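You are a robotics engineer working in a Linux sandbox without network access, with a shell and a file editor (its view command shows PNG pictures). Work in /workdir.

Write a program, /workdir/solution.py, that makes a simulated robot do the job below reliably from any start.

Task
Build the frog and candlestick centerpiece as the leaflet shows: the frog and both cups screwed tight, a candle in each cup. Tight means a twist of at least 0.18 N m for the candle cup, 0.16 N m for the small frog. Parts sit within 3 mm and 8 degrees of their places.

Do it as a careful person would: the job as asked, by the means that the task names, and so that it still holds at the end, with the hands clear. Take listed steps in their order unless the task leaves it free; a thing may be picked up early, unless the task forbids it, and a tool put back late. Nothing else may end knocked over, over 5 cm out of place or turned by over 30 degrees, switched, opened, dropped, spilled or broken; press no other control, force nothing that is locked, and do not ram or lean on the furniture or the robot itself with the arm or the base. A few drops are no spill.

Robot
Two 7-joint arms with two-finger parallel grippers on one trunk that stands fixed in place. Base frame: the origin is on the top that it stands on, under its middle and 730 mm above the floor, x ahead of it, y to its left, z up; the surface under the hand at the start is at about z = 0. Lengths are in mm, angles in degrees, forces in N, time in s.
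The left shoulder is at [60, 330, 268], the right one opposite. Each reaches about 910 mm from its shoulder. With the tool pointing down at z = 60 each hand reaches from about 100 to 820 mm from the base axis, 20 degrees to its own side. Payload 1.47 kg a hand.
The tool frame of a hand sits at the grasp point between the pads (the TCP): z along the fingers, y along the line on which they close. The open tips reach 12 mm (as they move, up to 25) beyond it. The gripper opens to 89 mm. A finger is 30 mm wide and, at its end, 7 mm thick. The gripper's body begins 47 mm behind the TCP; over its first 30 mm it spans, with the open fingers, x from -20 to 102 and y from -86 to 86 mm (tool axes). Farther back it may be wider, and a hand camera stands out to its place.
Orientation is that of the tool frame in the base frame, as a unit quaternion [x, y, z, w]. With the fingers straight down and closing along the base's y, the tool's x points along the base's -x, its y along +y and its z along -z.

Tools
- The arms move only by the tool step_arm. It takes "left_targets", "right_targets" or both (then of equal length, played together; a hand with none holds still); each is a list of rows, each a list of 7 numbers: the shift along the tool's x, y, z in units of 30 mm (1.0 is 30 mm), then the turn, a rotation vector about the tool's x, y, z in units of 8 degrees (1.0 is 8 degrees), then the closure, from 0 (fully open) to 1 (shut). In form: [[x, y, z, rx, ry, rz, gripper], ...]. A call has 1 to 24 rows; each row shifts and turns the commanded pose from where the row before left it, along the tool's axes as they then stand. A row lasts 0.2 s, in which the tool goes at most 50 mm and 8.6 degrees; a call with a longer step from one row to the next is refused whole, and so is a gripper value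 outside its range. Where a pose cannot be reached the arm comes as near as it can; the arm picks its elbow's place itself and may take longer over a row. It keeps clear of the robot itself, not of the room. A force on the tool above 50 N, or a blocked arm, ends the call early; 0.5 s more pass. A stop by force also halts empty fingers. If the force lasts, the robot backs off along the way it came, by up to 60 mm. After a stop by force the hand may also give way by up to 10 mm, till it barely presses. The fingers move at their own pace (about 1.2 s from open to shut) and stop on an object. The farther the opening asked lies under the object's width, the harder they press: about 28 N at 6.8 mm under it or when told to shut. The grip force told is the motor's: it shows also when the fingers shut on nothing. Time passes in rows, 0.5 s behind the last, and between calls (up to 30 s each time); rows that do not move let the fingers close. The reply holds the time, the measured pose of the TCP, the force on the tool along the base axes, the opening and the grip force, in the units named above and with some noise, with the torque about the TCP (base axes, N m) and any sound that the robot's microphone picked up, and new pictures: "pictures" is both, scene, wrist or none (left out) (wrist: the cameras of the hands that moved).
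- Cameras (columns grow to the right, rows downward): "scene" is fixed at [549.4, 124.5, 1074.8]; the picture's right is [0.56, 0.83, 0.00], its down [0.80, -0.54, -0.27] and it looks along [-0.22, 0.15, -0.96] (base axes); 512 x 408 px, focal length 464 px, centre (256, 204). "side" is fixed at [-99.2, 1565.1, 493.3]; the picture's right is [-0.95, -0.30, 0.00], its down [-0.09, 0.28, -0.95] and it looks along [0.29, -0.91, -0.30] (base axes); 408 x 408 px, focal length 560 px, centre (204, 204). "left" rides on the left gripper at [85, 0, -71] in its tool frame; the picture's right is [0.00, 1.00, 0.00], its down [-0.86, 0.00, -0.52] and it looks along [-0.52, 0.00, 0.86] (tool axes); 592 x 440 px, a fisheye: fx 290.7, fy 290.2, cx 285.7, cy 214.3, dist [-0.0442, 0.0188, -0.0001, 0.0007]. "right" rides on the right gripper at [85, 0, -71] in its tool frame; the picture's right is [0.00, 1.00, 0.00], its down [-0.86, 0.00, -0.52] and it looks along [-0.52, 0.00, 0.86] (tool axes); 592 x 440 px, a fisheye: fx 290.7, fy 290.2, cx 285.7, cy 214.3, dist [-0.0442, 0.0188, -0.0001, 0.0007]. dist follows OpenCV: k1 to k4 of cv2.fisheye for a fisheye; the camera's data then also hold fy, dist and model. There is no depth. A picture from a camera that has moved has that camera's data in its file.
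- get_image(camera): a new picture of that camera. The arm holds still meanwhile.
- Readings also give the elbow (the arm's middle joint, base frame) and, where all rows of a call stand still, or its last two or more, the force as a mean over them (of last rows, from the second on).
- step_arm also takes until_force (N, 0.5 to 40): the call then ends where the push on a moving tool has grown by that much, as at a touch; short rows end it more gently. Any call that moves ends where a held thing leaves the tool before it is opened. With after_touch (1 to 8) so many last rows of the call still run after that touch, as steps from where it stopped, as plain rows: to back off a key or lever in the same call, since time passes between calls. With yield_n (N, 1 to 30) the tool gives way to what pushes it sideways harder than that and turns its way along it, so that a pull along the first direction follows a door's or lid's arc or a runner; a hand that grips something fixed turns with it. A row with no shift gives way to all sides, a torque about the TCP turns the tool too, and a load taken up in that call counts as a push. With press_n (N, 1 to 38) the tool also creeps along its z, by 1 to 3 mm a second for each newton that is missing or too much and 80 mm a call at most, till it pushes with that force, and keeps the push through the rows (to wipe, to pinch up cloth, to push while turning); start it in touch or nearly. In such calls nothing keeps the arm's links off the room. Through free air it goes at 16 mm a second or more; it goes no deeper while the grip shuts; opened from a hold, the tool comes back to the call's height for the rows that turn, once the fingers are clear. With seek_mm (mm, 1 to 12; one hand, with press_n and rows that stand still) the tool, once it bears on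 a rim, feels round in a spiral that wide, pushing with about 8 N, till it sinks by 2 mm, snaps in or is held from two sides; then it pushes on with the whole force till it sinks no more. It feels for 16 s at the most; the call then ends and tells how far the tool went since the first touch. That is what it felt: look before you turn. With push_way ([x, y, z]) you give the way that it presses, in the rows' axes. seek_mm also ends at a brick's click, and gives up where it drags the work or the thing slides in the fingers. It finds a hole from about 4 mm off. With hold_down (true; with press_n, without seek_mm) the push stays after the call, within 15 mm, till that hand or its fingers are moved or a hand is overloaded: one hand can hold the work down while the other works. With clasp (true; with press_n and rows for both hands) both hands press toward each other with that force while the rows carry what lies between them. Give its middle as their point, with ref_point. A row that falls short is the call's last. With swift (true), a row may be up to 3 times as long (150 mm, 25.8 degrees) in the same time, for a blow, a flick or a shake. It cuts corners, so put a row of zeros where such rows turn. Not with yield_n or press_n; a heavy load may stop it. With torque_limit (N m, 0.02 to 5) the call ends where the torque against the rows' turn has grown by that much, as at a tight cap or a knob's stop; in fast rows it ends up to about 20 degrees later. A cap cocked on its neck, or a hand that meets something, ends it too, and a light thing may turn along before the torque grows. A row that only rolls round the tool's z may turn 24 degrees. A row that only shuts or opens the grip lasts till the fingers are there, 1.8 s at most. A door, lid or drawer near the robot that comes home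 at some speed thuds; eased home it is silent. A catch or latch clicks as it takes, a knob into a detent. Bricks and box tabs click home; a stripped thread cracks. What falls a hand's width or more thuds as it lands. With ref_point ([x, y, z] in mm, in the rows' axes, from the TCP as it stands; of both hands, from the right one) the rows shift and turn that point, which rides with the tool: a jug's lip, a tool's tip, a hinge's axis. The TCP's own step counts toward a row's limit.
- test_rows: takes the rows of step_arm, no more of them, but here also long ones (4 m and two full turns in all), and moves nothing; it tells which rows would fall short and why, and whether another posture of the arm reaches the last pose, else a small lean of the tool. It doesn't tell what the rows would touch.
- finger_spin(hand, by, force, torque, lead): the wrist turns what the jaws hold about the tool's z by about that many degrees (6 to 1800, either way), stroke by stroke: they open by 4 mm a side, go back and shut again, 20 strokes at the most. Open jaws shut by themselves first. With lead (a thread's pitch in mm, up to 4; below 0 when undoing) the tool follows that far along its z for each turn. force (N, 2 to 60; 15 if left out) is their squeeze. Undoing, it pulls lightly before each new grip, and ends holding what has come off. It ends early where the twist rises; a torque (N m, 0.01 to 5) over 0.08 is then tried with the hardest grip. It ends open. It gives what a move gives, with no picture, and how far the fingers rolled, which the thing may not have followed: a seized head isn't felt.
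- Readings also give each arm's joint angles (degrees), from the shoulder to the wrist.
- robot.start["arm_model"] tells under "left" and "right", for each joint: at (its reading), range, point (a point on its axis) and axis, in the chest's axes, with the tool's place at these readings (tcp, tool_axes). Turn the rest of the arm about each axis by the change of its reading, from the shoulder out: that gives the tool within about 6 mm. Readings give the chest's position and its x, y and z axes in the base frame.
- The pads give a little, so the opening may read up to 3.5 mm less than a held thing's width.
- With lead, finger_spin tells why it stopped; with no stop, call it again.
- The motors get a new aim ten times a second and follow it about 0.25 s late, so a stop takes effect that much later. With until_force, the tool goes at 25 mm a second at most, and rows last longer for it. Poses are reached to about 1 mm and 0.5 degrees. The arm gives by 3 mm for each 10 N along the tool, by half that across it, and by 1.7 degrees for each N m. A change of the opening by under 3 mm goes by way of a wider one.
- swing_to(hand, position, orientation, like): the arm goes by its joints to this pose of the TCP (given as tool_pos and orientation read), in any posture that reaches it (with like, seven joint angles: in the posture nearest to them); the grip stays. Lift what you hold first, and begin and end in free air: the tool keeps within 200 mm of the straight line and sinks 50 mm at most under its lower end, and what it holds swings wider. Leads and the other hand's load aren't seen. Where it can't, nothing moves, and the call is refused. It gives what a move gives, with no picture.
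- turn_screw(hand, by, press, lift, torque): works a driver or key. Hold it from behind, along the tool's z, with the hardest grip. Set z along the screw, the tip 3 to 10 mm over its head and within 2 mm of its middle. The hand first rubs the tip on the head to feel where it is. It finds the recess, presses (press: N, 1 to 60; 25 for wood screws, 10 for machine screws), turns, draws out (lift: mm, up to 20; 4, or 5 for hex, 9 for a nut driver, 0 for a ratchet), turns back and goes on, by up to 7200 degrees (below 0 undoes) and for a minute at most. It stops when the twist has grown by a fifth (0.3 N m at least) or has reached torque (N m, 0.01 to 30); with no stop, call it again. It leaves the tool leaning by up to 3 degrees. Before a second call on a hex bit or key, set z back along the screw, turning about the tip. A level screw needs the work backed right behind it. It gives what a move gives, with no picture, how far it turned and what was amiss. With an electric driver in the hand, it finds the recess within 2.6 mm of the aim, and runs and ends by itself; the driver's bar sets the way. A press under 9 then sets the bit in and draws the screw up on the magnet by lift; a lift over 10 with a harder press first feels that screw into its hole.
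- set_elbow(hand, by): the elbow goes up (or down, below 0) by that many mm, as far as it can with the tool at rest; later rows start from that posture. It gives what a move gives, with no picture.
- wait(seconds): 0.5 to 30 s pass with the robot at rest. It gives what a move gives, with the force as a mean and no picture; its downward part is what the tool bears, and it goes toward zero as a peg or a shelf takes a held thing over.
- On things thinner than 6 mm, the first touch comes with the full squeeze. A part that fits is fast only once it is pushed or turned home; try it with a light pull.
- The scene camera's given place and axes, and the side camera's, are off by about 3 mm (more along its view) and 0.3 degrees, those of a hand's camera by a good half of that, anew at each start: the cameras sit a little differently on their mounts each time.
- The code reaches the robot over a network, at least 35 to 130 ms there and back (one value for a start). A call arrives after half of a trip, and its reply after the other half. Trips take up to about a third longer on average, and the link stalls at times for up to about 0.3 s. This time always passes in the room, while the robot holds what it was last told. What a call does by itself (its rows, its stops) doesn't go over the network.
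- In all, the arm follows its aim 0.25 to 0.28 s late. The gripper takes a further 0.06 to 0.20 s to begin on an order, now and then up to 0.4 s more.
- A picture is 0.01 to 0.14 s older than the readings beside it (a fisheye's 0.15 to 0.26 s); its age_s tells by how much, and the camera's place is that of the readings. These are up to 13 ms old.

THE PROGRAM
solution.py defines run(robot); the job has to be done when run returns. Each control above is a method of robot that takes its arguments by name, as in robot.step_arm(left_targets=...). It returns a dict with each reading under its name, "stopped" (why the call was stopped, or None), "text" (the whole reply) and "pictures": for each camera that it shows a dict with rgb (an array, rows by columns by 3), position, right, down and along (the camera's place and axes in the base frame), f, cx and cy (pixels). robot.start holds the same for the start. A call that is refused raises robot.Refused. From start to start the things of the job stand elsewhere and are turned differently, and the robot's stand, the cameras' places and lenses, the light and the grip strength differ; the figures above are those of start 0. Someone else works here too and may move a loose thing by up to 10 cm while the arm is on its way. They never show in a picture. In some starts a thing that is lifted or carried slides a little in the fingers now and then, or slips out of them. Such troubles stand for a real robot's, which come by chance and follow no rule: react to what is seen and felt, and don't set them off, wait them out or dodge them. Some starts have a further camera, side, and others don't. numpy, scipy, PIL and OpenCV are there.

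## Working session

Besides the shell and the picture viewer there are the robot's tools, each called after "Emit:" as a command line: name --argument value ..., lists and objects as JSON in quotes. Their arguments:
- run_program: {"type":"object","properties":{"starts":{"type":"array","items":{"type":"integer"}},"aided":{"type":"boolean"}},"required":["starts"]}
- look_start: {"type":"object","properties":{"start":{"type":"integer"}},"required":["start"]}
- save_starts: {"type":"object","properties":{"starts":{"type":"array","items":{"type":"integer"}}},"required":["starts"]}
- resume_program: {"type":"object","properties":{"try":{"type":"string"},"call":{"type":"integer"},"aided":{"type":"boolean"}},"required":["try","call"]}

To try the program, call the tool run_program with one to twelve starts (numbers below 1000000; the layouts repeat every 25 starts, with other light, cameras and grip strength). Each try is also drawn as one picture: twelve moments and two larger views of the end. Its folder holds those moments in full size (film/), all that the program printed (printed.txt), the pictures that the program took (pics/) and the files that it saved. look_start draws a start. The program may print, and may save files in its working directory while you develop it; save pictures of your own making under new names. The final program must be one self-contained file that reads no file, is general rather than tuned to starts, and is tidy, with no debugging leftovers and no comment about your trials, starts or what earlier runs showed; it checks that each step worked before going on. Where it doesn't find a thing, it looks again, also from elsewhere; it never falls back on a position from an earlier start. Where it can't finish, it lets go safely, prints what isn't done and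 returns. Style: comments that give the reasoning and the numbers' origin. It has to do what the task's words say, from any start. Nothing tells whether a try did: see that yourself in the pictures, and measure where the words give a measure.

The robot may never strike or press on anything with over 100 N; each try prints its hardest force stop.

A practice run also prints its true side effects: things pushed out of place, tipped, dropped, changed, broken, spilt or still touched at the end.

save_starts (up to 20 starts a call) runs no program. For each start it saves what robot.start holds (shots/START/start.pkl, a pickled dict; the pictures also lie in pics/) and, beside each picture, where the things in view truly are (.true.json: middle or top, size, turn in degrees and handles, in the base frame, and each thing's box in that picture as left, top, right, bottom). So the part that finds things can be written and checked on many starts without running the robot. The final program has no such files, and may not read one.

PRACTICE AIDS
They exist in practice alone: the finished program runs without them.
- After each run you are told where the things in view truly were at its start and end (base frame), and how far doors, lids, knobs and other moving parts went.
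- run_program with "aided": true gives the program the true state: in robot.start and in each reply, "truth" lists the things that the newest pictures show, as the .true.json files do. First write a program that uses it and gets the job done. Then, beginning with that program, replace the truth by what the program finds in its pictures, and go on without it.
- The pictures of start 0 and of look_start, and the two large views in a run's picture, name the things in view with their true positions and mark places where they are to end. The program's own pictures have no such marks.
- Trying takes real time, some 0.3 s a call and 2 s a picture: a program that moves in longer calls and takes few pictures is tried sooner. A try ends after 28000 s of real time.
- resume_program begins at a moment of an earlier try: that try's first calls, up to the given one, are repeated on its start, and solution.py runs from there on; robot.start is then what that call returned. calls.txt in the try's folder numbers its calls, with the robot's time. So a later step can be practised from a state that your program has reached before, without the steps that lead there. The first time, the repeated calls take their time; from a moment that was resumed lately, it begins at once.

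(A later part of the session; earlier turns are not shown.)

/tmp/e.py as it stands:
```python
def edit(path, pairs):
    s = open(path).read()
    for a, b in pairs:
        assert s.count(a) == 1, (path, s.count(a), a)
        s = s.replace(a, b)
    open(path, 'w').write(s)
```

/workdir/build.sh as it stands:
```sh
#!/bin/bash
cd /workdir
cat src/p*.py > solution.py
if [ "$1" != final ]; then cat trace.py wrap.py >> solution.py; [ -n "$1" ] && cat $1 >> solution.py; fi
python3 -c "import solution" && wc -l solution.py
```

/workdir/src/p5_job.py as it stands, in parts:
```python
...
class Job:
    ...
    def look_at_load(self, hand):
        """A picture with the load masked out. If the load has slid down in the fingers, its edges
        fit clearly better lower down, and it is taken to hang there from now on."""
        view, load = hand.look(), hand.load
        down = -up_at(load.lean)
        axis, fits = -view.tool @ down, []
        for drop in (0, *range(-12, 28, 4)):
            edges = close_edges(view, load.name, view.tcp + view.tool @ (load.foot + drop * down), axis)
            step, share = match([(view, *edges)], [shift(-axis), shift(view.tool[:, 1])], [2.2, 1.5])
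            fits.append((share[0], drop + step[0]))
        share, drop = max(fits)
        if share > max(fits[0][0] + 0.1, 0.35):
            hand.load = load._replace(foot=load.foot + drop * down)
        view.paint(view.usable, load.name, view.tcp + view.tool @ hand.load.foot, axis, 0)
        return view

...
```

```bash
cd /workdir && python3 - <<'EOF'
import sys; sys.path.insert(0,'/tmp')
from e import edit
edit('src/p5_job.py',[("for drop in (0, *range(-12, 28, 4)):","for drop in range(0, 28, 4):")])
EOF
./build.sh final && awk 'length>120' solution.py; python3 -m pyflakes solution.py 2>&1 | head; grep -n -i "start [0-9]\|trial\|debug\|truth\|open(\|pickle" solution.py; rm -rf old/src_046; cp -r src old/src_046; md5sum solution.py
```

```text
1764 solution.py
python3.13: No module named pyflakes
a2c126ef273fc184abfc046f64e3ab76  solution.py
```

Emit:
run_program --starts '[81,82,83,84,85,86,87,88,89,90,91,92]' --aided false

```text
start 81: the program ran to its end; ended at 1319 s after 725 calls; force stops 0; side effects: none; picture: runs/046_start81/film.png
truly, at the start (base frame, mm): three-rod base middle [339.0, -423.0, 90.0], turned -90.0 degrees; round foot middle [465.0, -66.0, 9.0], turned -19.0 degrees; ball bead middle [509.0, -716.0, 15.0], turned 127.0 degrees; vase spindle middle [446.0, -209.0, 26.0], turned -130.0 degrees; spacer ring middle [254.0, -111.0, 5.0], turned 124.0 degrees; spool spindle middle [355.0, -146.0, 15.0], turned 43.0 degrees; drip pan middle [327.0, -706.0, 6.0], turned -38.0 degrees; finial foot middle [233.0, -800.0, 9.0], turned 4.0 degrees; tapered stem middle [105.0, -201.0, 11.0], turned -43.0 degrees; finial collar middle [240.0, -327.0, 5.0], turned -84.0 degrees; finial ball middle [75.0, -800.0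, 25.0], turned -117.0 degrees; round foot middle [79.0, -590.0, 9.0], turned 51.0 degrees; vase spindle middle [449.0, -524.0, 26.0], turned -4.0 degrees; ball bead middle [69.0, -114.0, 15.0], turned 57.0 degrees; drip pan middle [231.0, -558.0, 6.0], turned -11.0 degrees; short candle middle [365.0, -632.0, 44.0], turned -106.0 degrees
truly, at the end (base frame, mm): three-rod base middle [327.0, -415.0, 90.0], turned -90.0 degrees; round foot middle [328.0, -520.0, 31.0], turned -87.0 degrees; ball bead middle [326.0, -309.0, 54.0], turned 176.0 degrees; vase spindle middle [326.0, -310.0, 95.0], turned -140.0 degrees; spacer ring middle [327.0, -310.0, 125.0], turned 79.0 degrees; spool spindle middle [326.0, -309.0, 145.0], turned 15.0 degrees; drip pan middle [328.0, -520.0, 126.0], turned -18.0 degrees; finial foot middle [327.0, -414.0, 30.0], turned 60.0 degrees; tapered stem middle [328.0, -415.0, 50.0], turned -132.0 degrees; finial collar middle [327.0, -415.0, 66.0], turned -154.0 degrees; finial ball middle [327.0, -415.0, 96.0], turned -48.0 degrees; round foot middle [326.0, -309.0, 31.0], turned 131.0 degrees; vase spindle middle [328.0, -520.0, 66.0], turned 23.0 degrees; ball bead middle [328.0, -520.0, 106.0], turned -25.0 degrees; drip pan middle [327.0, -309.0, 165.0], turned 45.0 degrees; short candle middle [328.0, -520.0, 189.0], turned -95.0 degrees
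Done.

start 82: the program ran to its end; ended at 1277 s after 665 calls; force stops 0; side effects: none; picture: runs/046_start82/film.png
truly, at the start (base frame, mm): three-rod base middle [350.0, 253.0, 90.0], turned -89.0 degrees; round foot middle [133.0, 493.0, 9.0], turned 165.0 degrees; ball bead middle [278.0, -21.0, 15.0], turned 103.0 degrees; vase spindle middle [464.0, 529.0, 26.0], turned -112.0 degrees; spacer ring middle [477.0, 337.0, 5.0], turned 63.0 degrees; spool spindle middle [137.0, 613.0, 15.0], turned -98.0 degrees; drip pan middle [508.0, -61.0, 6.0], turned -127.0 degrees; finial foot middle [193.0, 29.0, 9.0], turned -134.0 degrees; tapered stem middle [251.0, 370.0, 11.0], turned 146.0 degrees; finial collar middle [478.0, 424.0, 5.0], turned 54.0 degrees; finial ball middle [365.0, 40.0, 25.0], turned -107.0 degrees; round foot middle [97.0, -33.0, 9.0], turned -47.0 degrees; vase spindle middle [484.0, 183.0, 26.0], turned -177.0 degrees; ball bead middle [184.0, 254.0, 15.0], turned -60.0 degrees; drip pan middle [273.0, 516.0, 6.0], turned 113.0 degrees; short candle middle [74.0, -107.0, 44.0], turned -153.0 degrees
truly, at the end (base frame, mm): three-rod base middle [346.0, 255.0, 90.0], turned -88.0 degrees; round foot middle [343.0, 361.0, 31.0], turned 112.0 degrees; ball bead middle [343.0, 360.0, 54.0], turned 171.0 degrees; vase spindle middle [342.0, 360.0, 95.0], turned -137.0 degrees; spacer ring middle [343.0, 360.0, 125.0], turned 28.0 degrees; spool spindle middle [343.0, 361.0, 145.0], turned -167.0 degrees; drip pan middle [349.0, 151.0, 126.0], turned -117.0 degrees; finial foot middle [346.0, 255.0, 30.0], turned -142.0 degrees; tapered stem middle [346.0, 255.0, 50.0], turned 109.0 degrees; finial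 collar middle [346.0, 254.0, 66.0], turned -3.0 degrees; finial ball middle [346.0, 255.0, 96.0], turned -77.0 degrees; round foot middle [349.0, 150.0, 31.0], turned -73.0 degrees; vase spindle middle [350.0, 150.0, 66.0], turned -67.0 degrees; ball bead middle [349.0, 150.0, 106.0], turned -61.0 degrees; drip pan middle [343.0, 361.0, 165.0], turned 79.0 degrees; short candle middle [342.0, 360.0, 228.0], turned -99.0 degrees
Done.

start 83: the program ran to its end; ended at 1265 s after 687 calls; force stops 0; side effects: none; picture: runs/046_start83/film.png
truly, at the start (base frame, mm): three-rod base middle [343.0, -138.0, 90.0], turned -90.0 degrees; round foot middle [119.0, 199.0, 9.0], turned -124.0 degrees; ball bead middle [261.0, -444.0, 15.0], turned -134.0 degrees; vase spindle middle [204.0, -141.0, 26.0], turned -119.0 degrees; spacer ring middle [356.0, 118.0, 5.0], turned 81.0 degrees; spool spindle middle [234.0, 62.0, 15.0], turned 37.0 degrees; drip pan middle [236.0, -247.0, 6.0], turned -1.0 degrees; finial foot middle [199.0, -349.0, 9.0], turned -40.0 degrees; tapered stem middle [269.0, 168.0, 11.0], turned -133.0 degrees; finial collar middle [605.0, 144.0, 5.0], turned -152.0 degrees; finial ball middle [463.0, -481.0, 25.0], turned 13.0 degrees; round foot middle [72.0, -453.0, 9.0], turned 153.0 degrees; vase spindle middle [435.0, -6.0, 26.0], turned 165.0 degrees; ball bead middle [166.0, -59.0, 15.0], turned 107.0 degrees; drip pan middle [95.0, 53.0, 6.0], turned 142.0 degrees; short candle middle [347.0, -416.0, 44.0], turned 26.0 degrees
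truly, at the end (base frame, mm): three-rod base middle [338.0, -142.0, 90.0], turned -90.0 degrees; round foot middle [337.0, -37.0, 31.0], turned -105.0 degrees; ball bead middle [337.0, -248.0, 106.0], turned -87.0 degrees; vase spindle middle [338.0, -37.0, 95.0], turned -89.0 degrees; spacer ring middle [337.0, -38.0, 125.0], turned 65.0 degrees; spool spindle middle [338.0, -37.0, 145.0], turned 41.0 degrees; drip pan middle [338.0, -37.0, 165.0], turned -30.0 degrees; finial foot middle [337.0, -143.0, 30.0], turned -2.0 degrees; tapered stem middle [338.0, -143.0, 50.0], turned -173.0 degrees; finial collar middle [339.0, -143.0, 66.0], turned 101.0 degrees; finial ball middle [338.0, -142.0, 96.0], turned 68.0 degrees; round foot middle [337.0, -247.0, 31.0], turned -126.0 degrees; vase spindle middle [337.0, -248.0, 66.0], turned 140.0 degrees; ball bead middle [338.0, -37.0, 54.0], turned 132.0 degrees; drip pan middle [338.0, -248.0, 126.0], turned 95.0 degrees; short candle middle [338.0, -247.0, 189.0], turned 61.0 degrees
Done.

start 84: the program ran to its end; ended at 1246 s after 683 calls; force stops 0; side effects: none; picture: runs/046_start84/film.png
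truly, at the start (base frame, mm): three-rod base middle [355.0, 2.0, 90.0], turned -85.0 degrees; round foot middle [142.0, 171.0, 9.0], turned -47.0 degrees; ball bead middle [474.0, -361.0, 15.0], turned -2.0 degrees; vase spindle middle [355.0, 211.0, 26.0], turned 25.0 degrees; spacer ring middle [65.0, 132.0, 5.0], turned -64.0 degrees; spool spindle middle [213.0, 138.0, 15.0], turned -163.0 degrees; drip pan middle [317.0, -361.0, 6.0], turned 31.0 degrees; finial foot middle [177.0, -380.0, 9.0], turned -108.0 degrees; tapered stem middle [210.0, 378.0, 11.0], turned -157.0 degrees; finial collar middle [192.0, 261.0, 5.0], turned -13.0 degrees; finial ball middle [45.0, -433.0, 25.0], turned 31.0 degrees; round foot middle [246.0, -125.0, 9.0], turned 23.0 degrees; vase spindle middle [321.0, -191.0, 26.0], turned 121.0 degrees; ball bead middle [104.0, -87.0, 15.0], turned -18.0 degrees; drip pan middle [96.0, 51.0, 6.0], turned -128.0 degrees; short candle middle [473.0, -299.0, 44.0], turned -33.0 degrees
truly, at the end (base frame, mm): three-rod base middle [350.0, 2.0, 90.0], turned -86.0 degrees; round foot middle [358.0, -103.0, 31.0], turned -43.0 degrees; ball bead middle [357.0, -102.0, 106.0], turned 79.0 degrees; vase spindle middle [342.0, 107.0, 95.0], turned 10.0 degrees; spacer ring middle [342.0, 106.0, 125.0], turned 23.0 degrees; spool spindle middle [342.0, 107.0, 145.0], turned -179.0 degrees; drip pan middle [342.0, 106.0, 165.0], turned 94.0 degrees; finial foot middle [350.0, 2.0, 30.0], turned -54.0 degrees; tapered stem middle [349.0, 1.0, 50.0], turned 142.0 degrees; finial collar middle [349.0, 2.0, 66.0], turned -35.0 degrees; finial ball middle [350.0, 1.0, 96.0], turned 177.0 degrees; round foot middle [342.0, 107.0, 31.0],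 turned 53.0 degrees; vase spindle middle [357.0, -103.0, 66.0], turned 133.0 degrees; ball bead middle [342.0, 106.0, 54.0], turned -32.0 degrees; drip pan middle [357.0, -102.0, 126.0], turned -155.0 degrees; short candle middle [357.0, -103.0, 189.0], turned 0.0 degrees
finial foot: the fingers did not get round the part
finial foot: the finial foot is not where it was
spacer ring: out of reach
Done.

start 85: the program ran to its end; ended at 1387 s after 794 calls; force stops 0; side effects: none; picture: runs/046_start85/film.png
truly, at the start (base frame, mm): three-rod base middle [339.0, -132.0, 90.0], turned -92.0 degrees; round foot middle [154.0, 160.0, 9.0], turned 64.0 degrees; ball bead middle [517.0, -561.0, 15.0], turned -119.0 degrees; vase spindle middle [237.0, -10.0, 26.0], turned -120.0 degrees; spacer ring middle [197.0, -169.0, 5.0], turned 29.0 degrees; spool spindle middle [425.0, -172.0, 15.0], turned -91.0 degrees; drip pan middle [228.0, -417.0, 6.0], turned -70.0 degrees; finial foot middle [187.0, -273.0, 9.0], turned 72.0 degrees; tapered stem middle [251.0, -86.0, 11.0], turned 81.0 degrees; finial collar middle [430.0, 170.0, 5.0], turned -62.0 degrees; finial ball middle [411.0, -449.0, 25.0], turned 82.0 degrees; round foot middle [84.0, -454.0, 9.0], turned -121.0 degrees; vase spindle middle [446.0, -265.0, 26.0], turned 39.0 degrees; ball bead middle [322.0, 192.0, 15.0], turned -44.0 degrees; drip pan middle [269.0, 110.0, 6.0], turned -5.0 degrees; short candle middle [297.0, -328.0, 44.0], turned -93.0 degrees
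truly, at the end (base frame, mm): three-rod base middle [336.0, -134.0, 90.0], turned -92.0 degrees; round foot middle [339.0, -28.0, 31.0], turned 127.0 degrees; ball bead middle [333.0, -239.0, 106.0], turned -73.0 degrees; vase spindle middle [339.0, -28.0, 95.0], turned -134.0 degrees; spacer ring middle [339.0, -29.0, 125.0], turned 27.0 degrees; spool spindle middle [340.0, -29.0, 145.0], turned -68.0 degrees; drip pan middle [333.0, -238.0, 126.0], turned -15.0 degrees; finial foot middle [336.0, -133.0, 30.0], turned 46.0 degrees; tapered stem middle [336.0, -134.0, 50.0], turned 105.0 degrees; finial collar middle [335.0, -134.0, 66.0], turned -163.0 degrees; finial ball middle [336.0, -133.0, 96.0], turned 137.0 degrees; round foot middle [333.0, -239.0, 31.0], turned 164.0 degrees; vase spindle middle [333.0, -239.0, 66.0], turned 37.0 degrees; ball bead middle [339.0, -28.0, 54.0], turned -53.0 degrees; drip pan middle [339.0, -29.0, 165.0], turned -23.0 degrees; short candle middle [332.0, -239.0, 189.0], turned -75.0 degrees
finial collar: stopped in row 8 (right hand): the held thing left the tool; the commanded pose is now the measured one
the finial collar has slipped
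round foot: stopped in row 8 (right hand): the held thing left the tool; the commanded pose is now the measured one
the round foot has slipped
round foot: the fingers did not get round the part
round foot: the fingers did not get round the part
round foot: the fingers did not get round the part
round foot: the fingers did not get round the part
round foot: the fingers did not get round the part
round foot: the fingers did not get round the part
round foot: the fingers did not get round the part
round foot: the fingers did not get round the part
round foot: the fingers did not get round the part
Done.

start 86: the program ran to its end; ended at 1187 s after 693 calls; force stops 0; side effects: none; picture: runs/046_start86/film.png
truly, at the start (base frame, mm): three-rod base middle [348.0, -315.0, 90.0], turned -89.0 degrees; round foot middle [144.0, -254.0, 9.0], turned 27.0 degrees; ball bead middle [172.0, -431.0, 15.0], turned 147.0 degrees; vase spindle middle [328.0, -111.0, 26.0], turned 136.0 degrees; spacer ring middle [176.0, -503.0, 5.0], turned -66.0 degrees; spool spindle middle [210.0, -127.0, 15.0], turned 109.0 degrees; drip pan middle [372.0, -618.0, 6.0], turned -9.0 degrees; finial foot middle [88.0, -485.0, 9.0], turned -12.0 degrees; tapered stem middle [110.0, -10.0, 11.0], turned -158.0 degrees; finial collar middle [235.0, -190.0, 5.0], turned -120.0 degrees; finial ball middle [457.0, -671.0, 25.0], turned -43.0 degrees; round foot middle [267.0, -632.0, 9.0], turned -88.0 degrees; vase spindle middle [180.0, -699.0, 26.0], turned 155.0 degrees; ball bead middle [437.0, -368.0, 15.0], turned -151.0 degrees; drip pan middle [247.0, -457.0, 6.0], turned -177.0 degrees; short candle middle [66.0, -752.0, 44.0], turned 9.0 degrees
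truly, at the end (base frame, mm): three-rod base middle [342.0, -312.0, 90.0], turned -89.0 degrees; round foot middle [343.0, -417.0, 31.0], turned -25.0 degrees; ball bead middle [344.0, -418.0, 106.0], turned 172.0 degrees; vase spindle middle [344.0, -417.0, 66.0], turned 91.0 degrees; spacer ring middle [340.0, -208.0, 125.0], turned 13.0 degrees; spool spindle middle [341.0, -207.0, 145.0], turned 79.0 degrees; drip pan middle [340.0, -207.0, 165.0], turned 57.0 degrees; finial foot middle [342.0, -312.0, 30.0], turned 70.0 degrees; tapered stem middle [342.0, -313.0, 50.0], turned -158.0 degrees; finial collar middle [342.0, -311.0, 66.0], turned 180.0 degrees; finial ball middle [342.0, -313.0, 96.0], turned 0.0 degrees; round foot middle [341.0, -207.0, 31.0], turned -13.0 degrees; vase spindle middle [340.0, -208.0, 95.0], turned -107.0 degrees; ball bead middle [341.0, -206.0, 54.0], turned -101.0 degrees; drip pan middle [344.0, -417.0, 126.0], turned -161.0 degrees; short candle middle [340.0, -207.0, 228.0], turned 122.0 degrees
finial collar: the finial collar is not between the fingers
finial collar: the finial collar is not where it was
Done.

start 87: the program ran to its end; ended at 1165 s after 650 calls; force stops 0; side effects: none; picture: runs/046_start87/film.png
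truly, at the start (base frame, mm): three-rod base middle [305.0, -178.0, 90.0], turned -88.0 degrees; round foot middle [112.0, -144.0, 9.0], turned 64.0 degrees; ball bead middle [397.0, -258.0, 15.0], turned 175.0 degrees; vase spindle middle [434.0, 56.0, 26.0], turned 13.0 degrees; spacer ring middle [275.0, 37.0, 5.0], turned -8.0 degrees; spool spindle middle [504.0, 81.0, 15.0], turned 37.0 degrees; drip pan middle [59.0, -546.0, 6.0], turned -165.0 degrees; finial foot middle [280.0, -561.0, 9.0], turned -9.0 degrees; tapered stem middle [58.0, 70.0, 11.0], turned 32.0 degrees; finial collar middle [182.0, -58.0, 5.0], turned 179.0 degrees; finial ball middle [511.0, -553.0, 25.0], turned -64.0 degrees; round foot middle [199.0, -225.0, 9.0], turned 134.0 degrees; vase spindle middle [381.0, -560.0, 26.0], turned -67.0 degrees; ball bead middle [405.0, -92.0, 15.0], turned -178.0 degrees; drip pan middle [171.0, -377.0, 6.0], turned 77.0 degrees; short candle middle [484.0, -667.0, 44.0], turned 105.0 degrees
truly, at the end (base frame, mm): three-rod base middle [298.0, -182.0, 90.0], turned -89.0 degrees; round foot middle [297.0, -77.0, 31.0], turned 35.0 degrees; ball bead middle [297.0, -76.0, 54.0], turned -145.0 degrees; vase spindle middle [297.0, -77.0, 95.0], turned 11.0 degrees; spacer ring middle [297.0, -76.0, 125.0], turned -10.0 degrees; spool spindle middle [297.0, -77.0, 145.0], turned 40.0 degrees; drip pan middle [297.0, -77.0, 165.0], turned -29.0 degrees; finial foot middle [298.0, -182.0, 30.0], turned 81.0 degrees; tapered stem middle [298.0, -181.0, 50.0], turned -17.0 degrees; finial collar middle [299.0, -181.0, 66.0], turned 145.0 degrees; finial ball middle [299.0, -182.0, 96.0], turned -6.0 degrees; round foot middle [300.0, -287.0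, 31.0], turned 97.0 degrees; vase spindle middle [300.0, -286.0, 66.0], turned -9.0 degrees; ball bead middle [300.0, -287.0, 106.0], turned 157.0 degrees; drip pan middle [301.0, -287.0, 126.0], turned 110.0 degrees; short candle middle [297.0, -76.0, 228.0], turned -167.0 degrees
Done.

start 88: the program ran to its end; ended at 1267 s after 669 calls; force stops 0; side effects: none; picture: runs/046_start88/film.png
truly, at the start (base frame, mm): three-rod base middle [361.0, 116.0, 90.0], turned -95.0 degrees; round foot middle [120.0, 208.0, 9.0], turned 50.0 degrees; ball bead middle [462.0, -245.0, 15.0], turned 123.0 degrees; vase spindle middle [247.0, 231.0, 26.0], turned -31.0 degrees; spacer ring middle [481.0, 82.0, 5.0], turned 177.0 degrees; spool spindle middle [358.0, 306.0, 15.0], turned 39.0 degrees; drip pan middle [310.0, -140.0, 6.0], turned 149.0 degrees; finial foot middle [213.0, -169.0, 9.0], turned -84.0 degrees; tapered stem middle [454.0, 323.0, 11.0], turned -48.0 degrees; finial collar middle [319.0, 445.0, 5.0], turned -122.0 degrees; finial ball middle [489.0, -146.0, 25.0], turned 52.0 degrees; round foot middle [80.0, -228.0, 9.0], turned -106.0 degrees; vase spindle middle [259.0, 139.0, 26.0], turned -7.0 degrees; ball bead middle [240.0, 372.0, 15.0], turned 171.0 degrees; drip pan middle [60.0, -98.0, 6.0], turned -103.0 degrees; short candle middle [191.0, -277.0, 44.0], turned 150.0 degrees
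truly, at the end (base frame, mm): three-rod base middle [357.0, 118.0, 90.0], turned -97.0 degrees; round foot middle [369.0, 222.0, 31.0], turned 71.0 degrees; ball bead middle [369.0, 223.0, 54.0], turned 157.0 degrees; vase spindle middle [369.0, 223.0, 95.0], turned -28.0 degrees; spacer ring middle [369.0, 222.0, 125.0], turned -44.0 degrees; spool spindle middle [369.0, 222.0, 145.0], turned 33.0 degrees; drip pan middle [369.0, 223.0, 165.0], turned 171.0 degrees; finial foot middle [357.0, 118.0, 30.0], turned -80.0 degrees; tapered stem middle [357.0, 118.0, 50.0], turned -48.0 degrees; finial collar middle [356.0, 118.0, 66.0], turned 177.0 degrees; finial ball middle [357.0, 119.0, 96.0], turned 63.0 degrees; round foot middle [345.0, 14.0, 31.0], turned 163.0 degrees; vase spindle middle [345.0, 14.0, 66.0], turned -17.0 degrees; ball bead middle [345.0, 13.0, 106.0], turned 108.0 degrees; drip pan middle [345.0, 14.0, 126.0], turned -102.0 degrees; short candle middle [369.0, 223.0, 228.0], turned 89.0 degrees
tapered stem: the tapered stem is not where it was
Done.

start 89: the program ran to its end; ended at 1271 s after 691 calls; force stops 0; side effects: none; picture: runs/046_start89/film.png
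truly, at the start (base frame, mm): three-rod base middle [361.0, 68.0, 90.0], turned -80.0 degrees; round foot middle [517.0, 393.0, 9.0], turned -154.0 degrees; ball bead middle [452.0, -133.0, 15.0], turned 67.0 degrees; vase spindle middle [222.0, 347.0, 26.0], turned 104.0 degrees; spacer ring middle [186.0, 275.0, 5.0], turned 64.0 degrees; spool spindle middle [406.0, 266.0, 15.0], turned 172.0 degrees; drip pan middle [180.0, -148.0, 6.0], turned -56.0 degrees; finial foot middle [186.0, -34.0, 9.0], turned 2.0 degrees; tapered stem middle [177.0, 185.0, 11.0], turned 73.0 degrees; finial collar middle [428.0, 342.0, 5.0], turned -47.0 degrees; finial ball middle [541.0, -367.0, 25.0], turned 105.0 degrees; round foot middle [81.0, -207.0, 9.0], turned -22.0 degrees; vase spindle middle [543.0, -208.0, 26.0], turned -132.0 degrees; ball bead middle [329.0, -155.0, 15.0], turned -15.0 degrees; drip pan middle [232.0, -249.0, 6.0], turned 42.0 degrees; short candle middle [372.0, -207.0, 44.0], turned -14.0 degrees
truly, at the end (base frame, mm): three-rod base middle [359.0, 64.0, 90.0], turned -81.0 degrees; round foot middle [341.0, 168.0, 31.0], turned 163.0 degrees; ball bead middle [341.0, 167.0, 54.0], turned 90.0 degrees; vase spindle middle [376.0, -40.0, 66.0], turned 54.0 degrees; spacer ring middle [341.0, 167.0, 125.0], turned 68.0 degrees; spool spindle middle [341.0, 168.0, 145.0], turned 151.0 degrees; drip pan middle [341.0, 168.0, 165.0], turned -10.0 degrees; finial foot middle [359.0, 64.0, 30.0], turned -11.0 degrees; tapered stem middle [358.0, 64.0, 50.0], turned 128.0 degrees; finial collar middle [359.0, 64.0, 66.0], turned -91.0 degrees; finial ball middle [358.0, 64.0, 96.0], turned 162.0 degrees; round foot middle [376.0, -39.0, 31.0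], turned -47.0 degrees; vase spindle middle [341.0, 167.0, 95.0], turned -87.0 degrees; ball bead middle [376.0, -40.0, 106.0], turned 16.0 degrees; drip pan middle [376.0, -40.0, 126.0], turned 58.0 degrees; short candle middle [376.0, -39.0, 189.0], turned 8.0 degrees
tapered stem: the tapered stem is not between the fingers
tapered stem: the tapered stem is not where it was
Done.

start 90: the program ran to its end; ended at 1270 s after 711 calls; force stops 0; side effects: none; picture: runs/046_start90/film.png
truly, at the start (base frame, mm): three-rod base middle [334.0, 263.0, 90.0], turned -89.0 degrees; round foot middle [154.0, 447.0, 9.0], turned 103.0 degrees; ball bead middle [424.0, 159.0, 15.0], turned 92.0 degrees; vase spindle middle [453.0, 264.0, 26.0], turned 160.0 degrees; spacer ring middle [281.0, -64.0, 5.0], turned 32.0 degrees; spool spindle middle [399.0, 460.0, 15.0], turned 29.0 degrees; drip pan middle [477.0, -247.0, 6.0], turned -177.0 degrees; finial foot middle [417.0, 10.0, 9.0], turned 9.0 degrees; tapered stem middle [464.0, 351.0, 11.0], turned -116.0 degrees; finial collar middle [181.0, 258.0, 5.0], turned -42.0 degrees; finial ball middle [185.0, -21.0, 25.0], turned 113.0 degrees; round foot middle [167.0, -176.0, 9.0], turned 136.0 degrees; vase spindle middle [38.0, -116.0, 26.0], turned 100.0 degrees; ball bead middle [220.0, 95.0, 15.0], turned -86.0 degrees; drip pan middle [379.0, -135.0, 6.0], turned -116.0 degrees; short candle middle [285.0, -148.0, 44.0], turned 54.0 degrees
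truly, at the end (base frame, mm): three-rod base middle [331.0, 262.0, 90.0], turned -89.0 degrees; round foot middle [329.0, 367.0, 31.0], turned 55.0 degrees; ball bead middle [334.0, 157.0, 106.0], turned 129.0 degrees; vase spindle middle [330.0, 366.0, 95.0], turned -161.0 degrees; spacer ring middle [330.0, 367.0, 125.0], turned 89.0 degrees; spool spindle middle [330.0, 366.0, 145.0], turned 15.0 degrees; drip pan middle [330.0, 367.0, 165.0], turned -117.0 degrees; finial foot middle [332.0, 261.0, 30.0], turned 32.0 degrees; tapered stem middle [331.0, 261.0, 50.0], turned -140.0 degrees; finial collar middle [332.0, 262.0, 66.0], turned -84.0 degrees; finial ball middle [332.0, 262.0, 96.0], turned 92.0 degrees; round foot middle [333.0, 157.0, 31.0], turned 127.0 degrees; vase spindle middle [334.0, 156.0, 66.0], turned -5.0 degrees; ball bead middle [330.0, 366.0, 54.0], turned -35.0 degrees; drip pan middle [334.0, 157.0, 126.0], turned -87.0 degrees; short candle middle [333.0, 157.0, 189.0], turned 87.0 degrees
finial collar: the fingers did not get round the part
finial ball: the finial ball is not between the fingers
finial ball: the finial ball is not where it was
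Done.

start 91: the program ran to its end; ended at 1306 s after 700 calls; force stops 0; side effects: none; picture: runs/046_start91/film.png
truly, at the start (base frame, mm): three-rod base middle [358.0, 119.0, 90.0], turned -86.0 degrees; round foot middle [121.0, 517.0, 9.0], turned 14.0 degrees; ball bead middle [518.0, -260.0, 15.0], turned -176.0 degrees; vase spindle middle [432.0, 421.0, 26.0], turned 125.0 degrees; spacer ring middle [207.0, 144.0, 5.0], turned 119.0 degrees; spool spindle middle [251.0, 348.0, 15.0], turned -89.0 degrees; drip pan middle [360.0, -131.0, 6.0], turned 98.0 degrees; finial foot middle [246.0, 68.0, 9.0], turned 110.0 degrees; tapered stem middle [260.0, 267.0, 11.0], turned -5.0 degrees; finial collar middle [226.0, 469.0, 5.0], turned 169.0 degrees; finial ball middle [149.0, -166.0, 25.0], turned -97.0 degrees; round foot middle [114.0, -27.0, 9.0], turned -170.0 degrees; vase spindle middle [523.0, -109.0, 26.0], turned -48.0 degrees; ball bead middle [398.0, 565.0, 15.0], turned 62.0 degrees; drip pan middle [109.0, 104.0, 6.0], turned -122.0 degrees; short candle middle [388.0, -66.0, 44.0], turned -34.0 degrees
truly, at the end (base frame, mm): three-rod base middle [354.0, 116.0, 90.0], turned -87.0 degrees; round foot middle [347.0, 221.0, 31.0], turned -76.0 degrees; vase spindle middle [347.0, 221.0, 95.0], turned 88.0 degrees; spacer ring middle [348.0, 221.0, 125.0], turned 149.0 degrees; spool spindle middle [348.0, 221.0, 145.0], turned -117.0 degrees; drip pan middle [348.0, 221.0, 165.0], turned 134.0 degrees; finial foot middle [354.0, 116.0, 30.0], turned 101.0 degrees; tapered stem middle [354.0, 117.0, 50.0], turned 23.0 degrees; finial collar middle [354.0, 116.0, 66.0], turned 78.0 degrees; finial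 ball middle [353.0, 116.0, 96.0], turned -102.0 degrees; round foot middle [360.0, 12.0, 31.0], turned 172.0 degrees; vase spindle middle [359.0, 11.0, 66.0], turned -18.0 degrees; ball bead middle [348.0, 221.0, 54.0], turned 21.0 degrees; drip pan middle [360.0, 11.0, 126.0], turned -138.0 degrees; short candle middle [360.0, 11.0, 189.0], turned -50.0 degrees; short candle middle [348.0, 221.0, 228.0], turned -156.0 degrees
finial collar: the finial collar is not between the fingers
finial collar: the finial collar is not where it was
Done.

start 92: the program ran to its end; ended at 1401 s after 729 calls; force stops 0; side effects: none; picture: runs/046_start92/film.png
truly, at the start (base frame, mm): three-rod base middle [383.0, -32.0, 90.0], turned 67.0 degrees; round foot middle [119.0, -26.0, 9.0], turned 152.0 degrees; ball bead middle [181.0, -306.0, 15.0], turned -120.0 degrees; vase spindle middle [407.0, 212.0, 26.0], turned -90.0 degrees; spacer ring middle [228.0, -129.0, 5.0], turned -165.0 degrees; spool spindle middle [28.0, 106.0, 15.0], turned 177.0 degrees; drip pan middle [57.0, -146.0, 6.0], turned 152.0 degrees; finial foot middle [149.0, -122.0, 9.0], turned 114.0 degrees; tapered stem middle [234.0, 56.0, 11.0], turned -61.0 degrees; finial collar middle [288.0, 259.0, 5.0], turned 101.0 degrees; finial ball middle [539.0, -346.0, 25.0], turned -17.0 degrees; round foot middle [291.0, -335.0, 9.0], turned -66.0 degrees; vase spindle middle [218.0, -202.0, 26.0], turned 141.0 degrees; ball bead middle [216.0, 271.0, 15.0], turned 58.0 degrees; drip pan middle [460.0, -259.0, 6.0], turned 141.0 degrees; short candle middle [456.0, -390.0, 44.0], turned 139.0 degrees
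truly, at the end (base frame, mm): three-rod base middle [380.0, -30.0, 90.0], turned 67.0 degrees; round foot middle [420.0, 67.0, 31.0], turned -179.0 degrees; ball bead middle [422.0, 67.0, 106.0], turned -83.0 degrees; vase spindle middle [340.0, -126.0, 95.0], turned -134.0 degrees; spacer ring middle [340.0, -127.0, 125.0], turned -154.0 degrees; spool spindle middle [339.0, -127.0, 145.0], turned -95.0 degrees; drip pan middle [422.0, 67.0, 126.0], turned 148.0 degrees; finial foot middle [380.0, -30.0, 30.0], turned 91.0 degrees; tapered stem middle [380.0, -30.0, 50.0], turned -81.0 degrees; finial collar middle [381.0, -30.0, 66.0], turned 77.0 degrees; finial ball middle [380.0, -30.0, 96.0], turned 29.0 degrees; round foot middle [340.0, -126.0, 31.0], turned -49.0 degrees; vase spindle middle [421.0, 67.0, 66.0], turned 178.0 degrees; ball bead middle [339.0, -126.0, 54.0], turned 20.0 degrees; drip pan middle [340.0, -127.0, 165.0], turned -165.0 degrees; short candle middle [421.0, 67.0, 189.0], turned -165.0 degrees
spool spindle: stopped in row 8 (right hand): the held thing left the tool; the commanded pose is now the measured one
the spool spindle has slipped
Done.
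```

```bash
cd /workdir && python3 t_end.py 046 && cat t_end.py && ls runs/046_start85 runs/046_start85/film | head -40; ls runs/046_start85/pics | wc -l
```

```text
from vlib import *
import sys
ims=[]
for d in sorted(glob.glob('runs/%s_*'%sys.argv[1]), key=lambda d:int(d.split('start')[1])):
    im=cv2.imread(sorted(glob.glob(d+'/film/*'))[-1])[...,::-1]
    g=cv2.GaussianBlur(im.astype(np.float32),(0,0),1.5); m=((g[...,1]>1.25*g[...,0])&(g[...,1]>1.4*g[...,2])).astype(np.uint8)
    dark=cv2.blur((g.max(2)<70).astype(np.float32),(61,61)); s=cv2.blur(m.astype(np.float32),(15,15))*(dark+0.02)
    y,x=np.unravel_index(s.argmax(),s.shape); P=np.pad(im,((70,70),(70,70),(0,0)))[y:y+140,x:x+140]
    ims.append(lab(cv2.resize(P,None,fx=3,fy=3,interpolation=cv2.INTER_CUBIC),d[5:]))
sheet(ims,'view/s.png',4)
runs/046_start85:
calls.txt
film
film.png
pics
printed.txt
solution.py

runs/046_start85/film:
00_0s.png
01_38s.png
02_86s.png
03_127s.png
04_180s.png
05_258s.png
06_415s.png
07_568s.png
08_782s.png
09_962s.png
10_1173s.png
11_1387s.png
294
```

View /workdir/view/s.png

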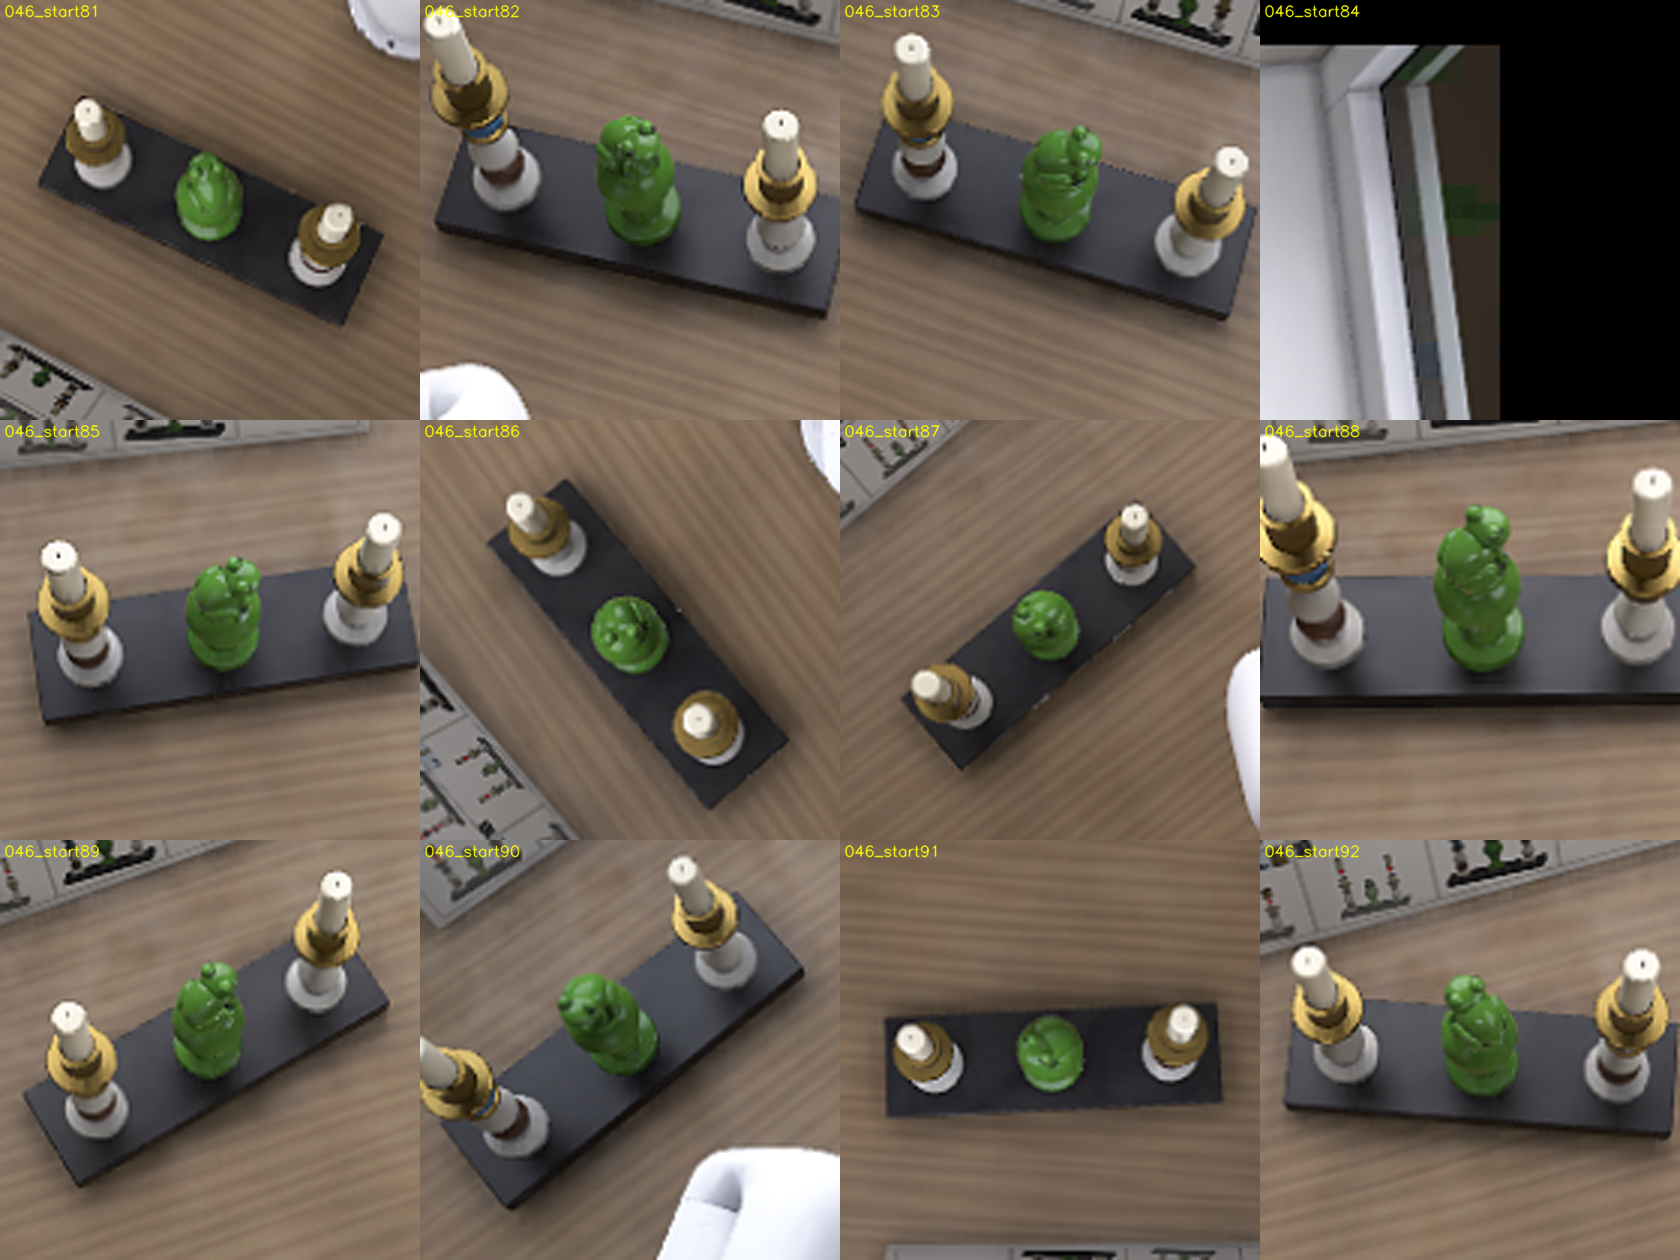

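View /workdir/runs/046_start84/film.png

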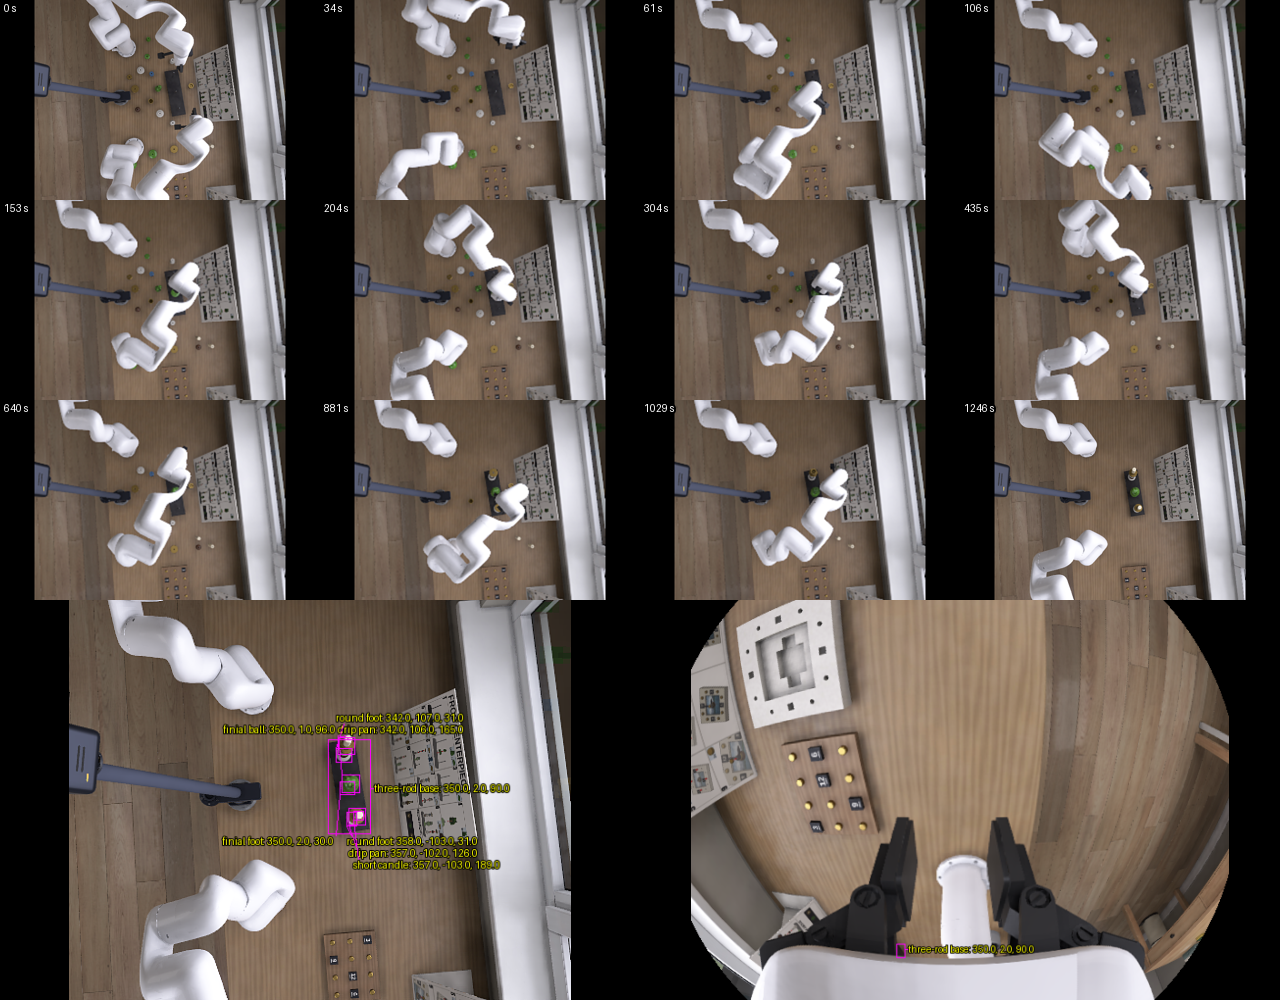

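View /workdir/runs/046_start91/film.png

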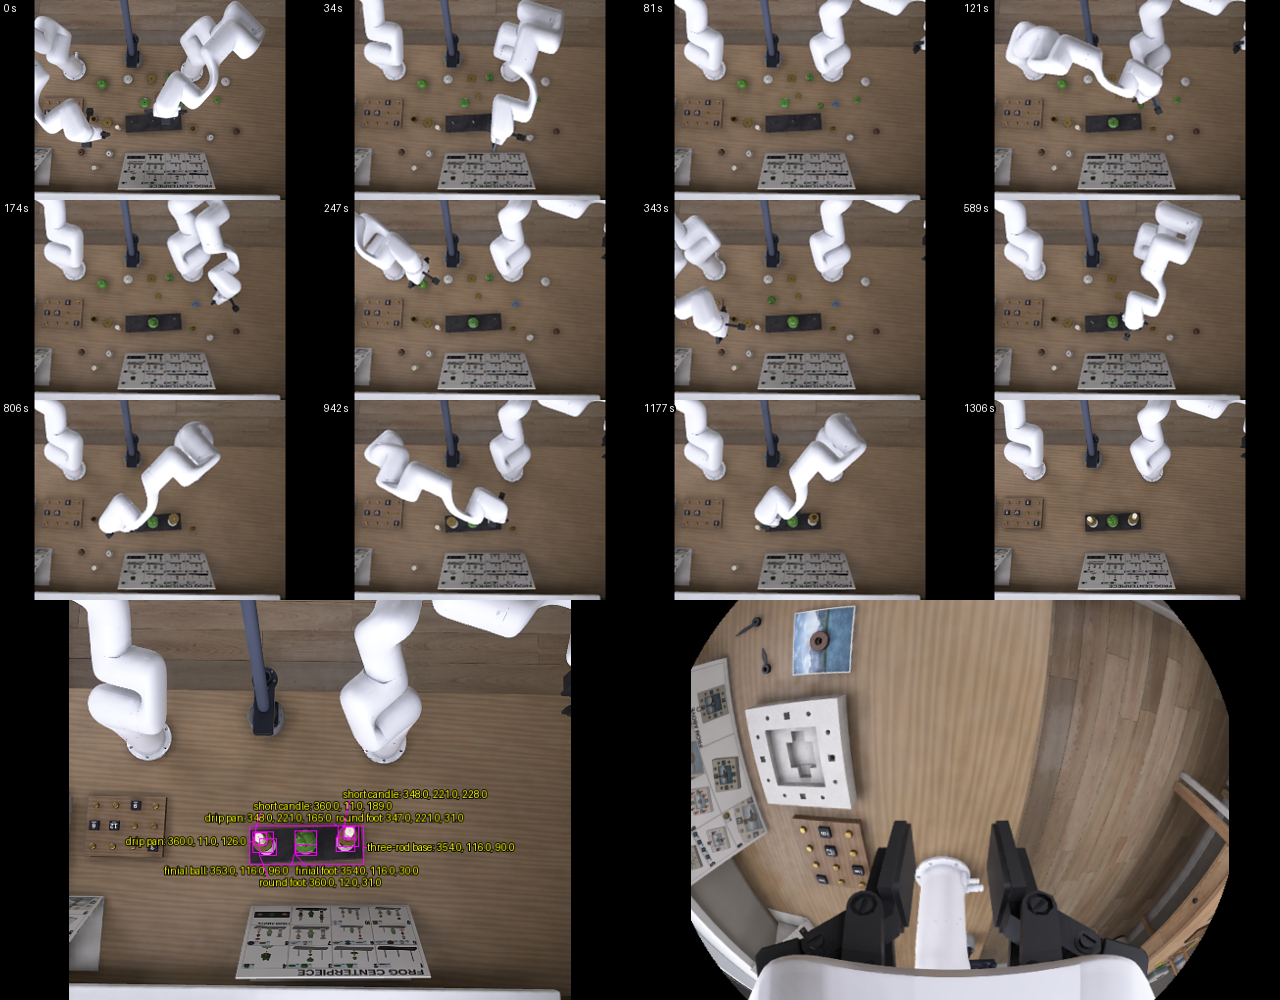

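```bash
cd /workdir && sed -n 1,12p runs/046_start85/calls.txt | cut -c1-250; ls runs/046_start85/pics | head -8; ls runs/046_start85/pics | tail -4; cat runs/046_start85/pics/$(ls runs/046_start85/pics | grep json | tail -1)
```

```text
1 1.0 s step_arm
2 1.9 s step_arm
3 4.7 s step_arm
4 10.1 s step_arm
5 10.9 s step_arm
6 11.0 s get_image
7 12.3 s step_arm
8 12.4 s get_image
9 14.7 s step_arm
10 14.8 s get_image
11 16.9 s step_arm
12 17.0 s get_image
000_left.json
000_left.png
000_right.json
000_right.png
000_scene.json
000_scene.png
000_side.json
000_side.png
840_right.json
840_right.png
846_right.json
846_right.png
{"position": [401.8, 39.1, 387.9], "right": [0.7308, -0.6826, -0.0002], "down": [-0.5162, -0.5529, 0.654], "along": [-0.4465, -0.4779, -0.7564], "f": 290.7, "cx": 285.7, "cy": 214.3, "fy": 290.2, "dist": [-0.0442, 0.0188, -0.0001, 0.0007], "model": "fisheye", "age_s": 0.201}
```

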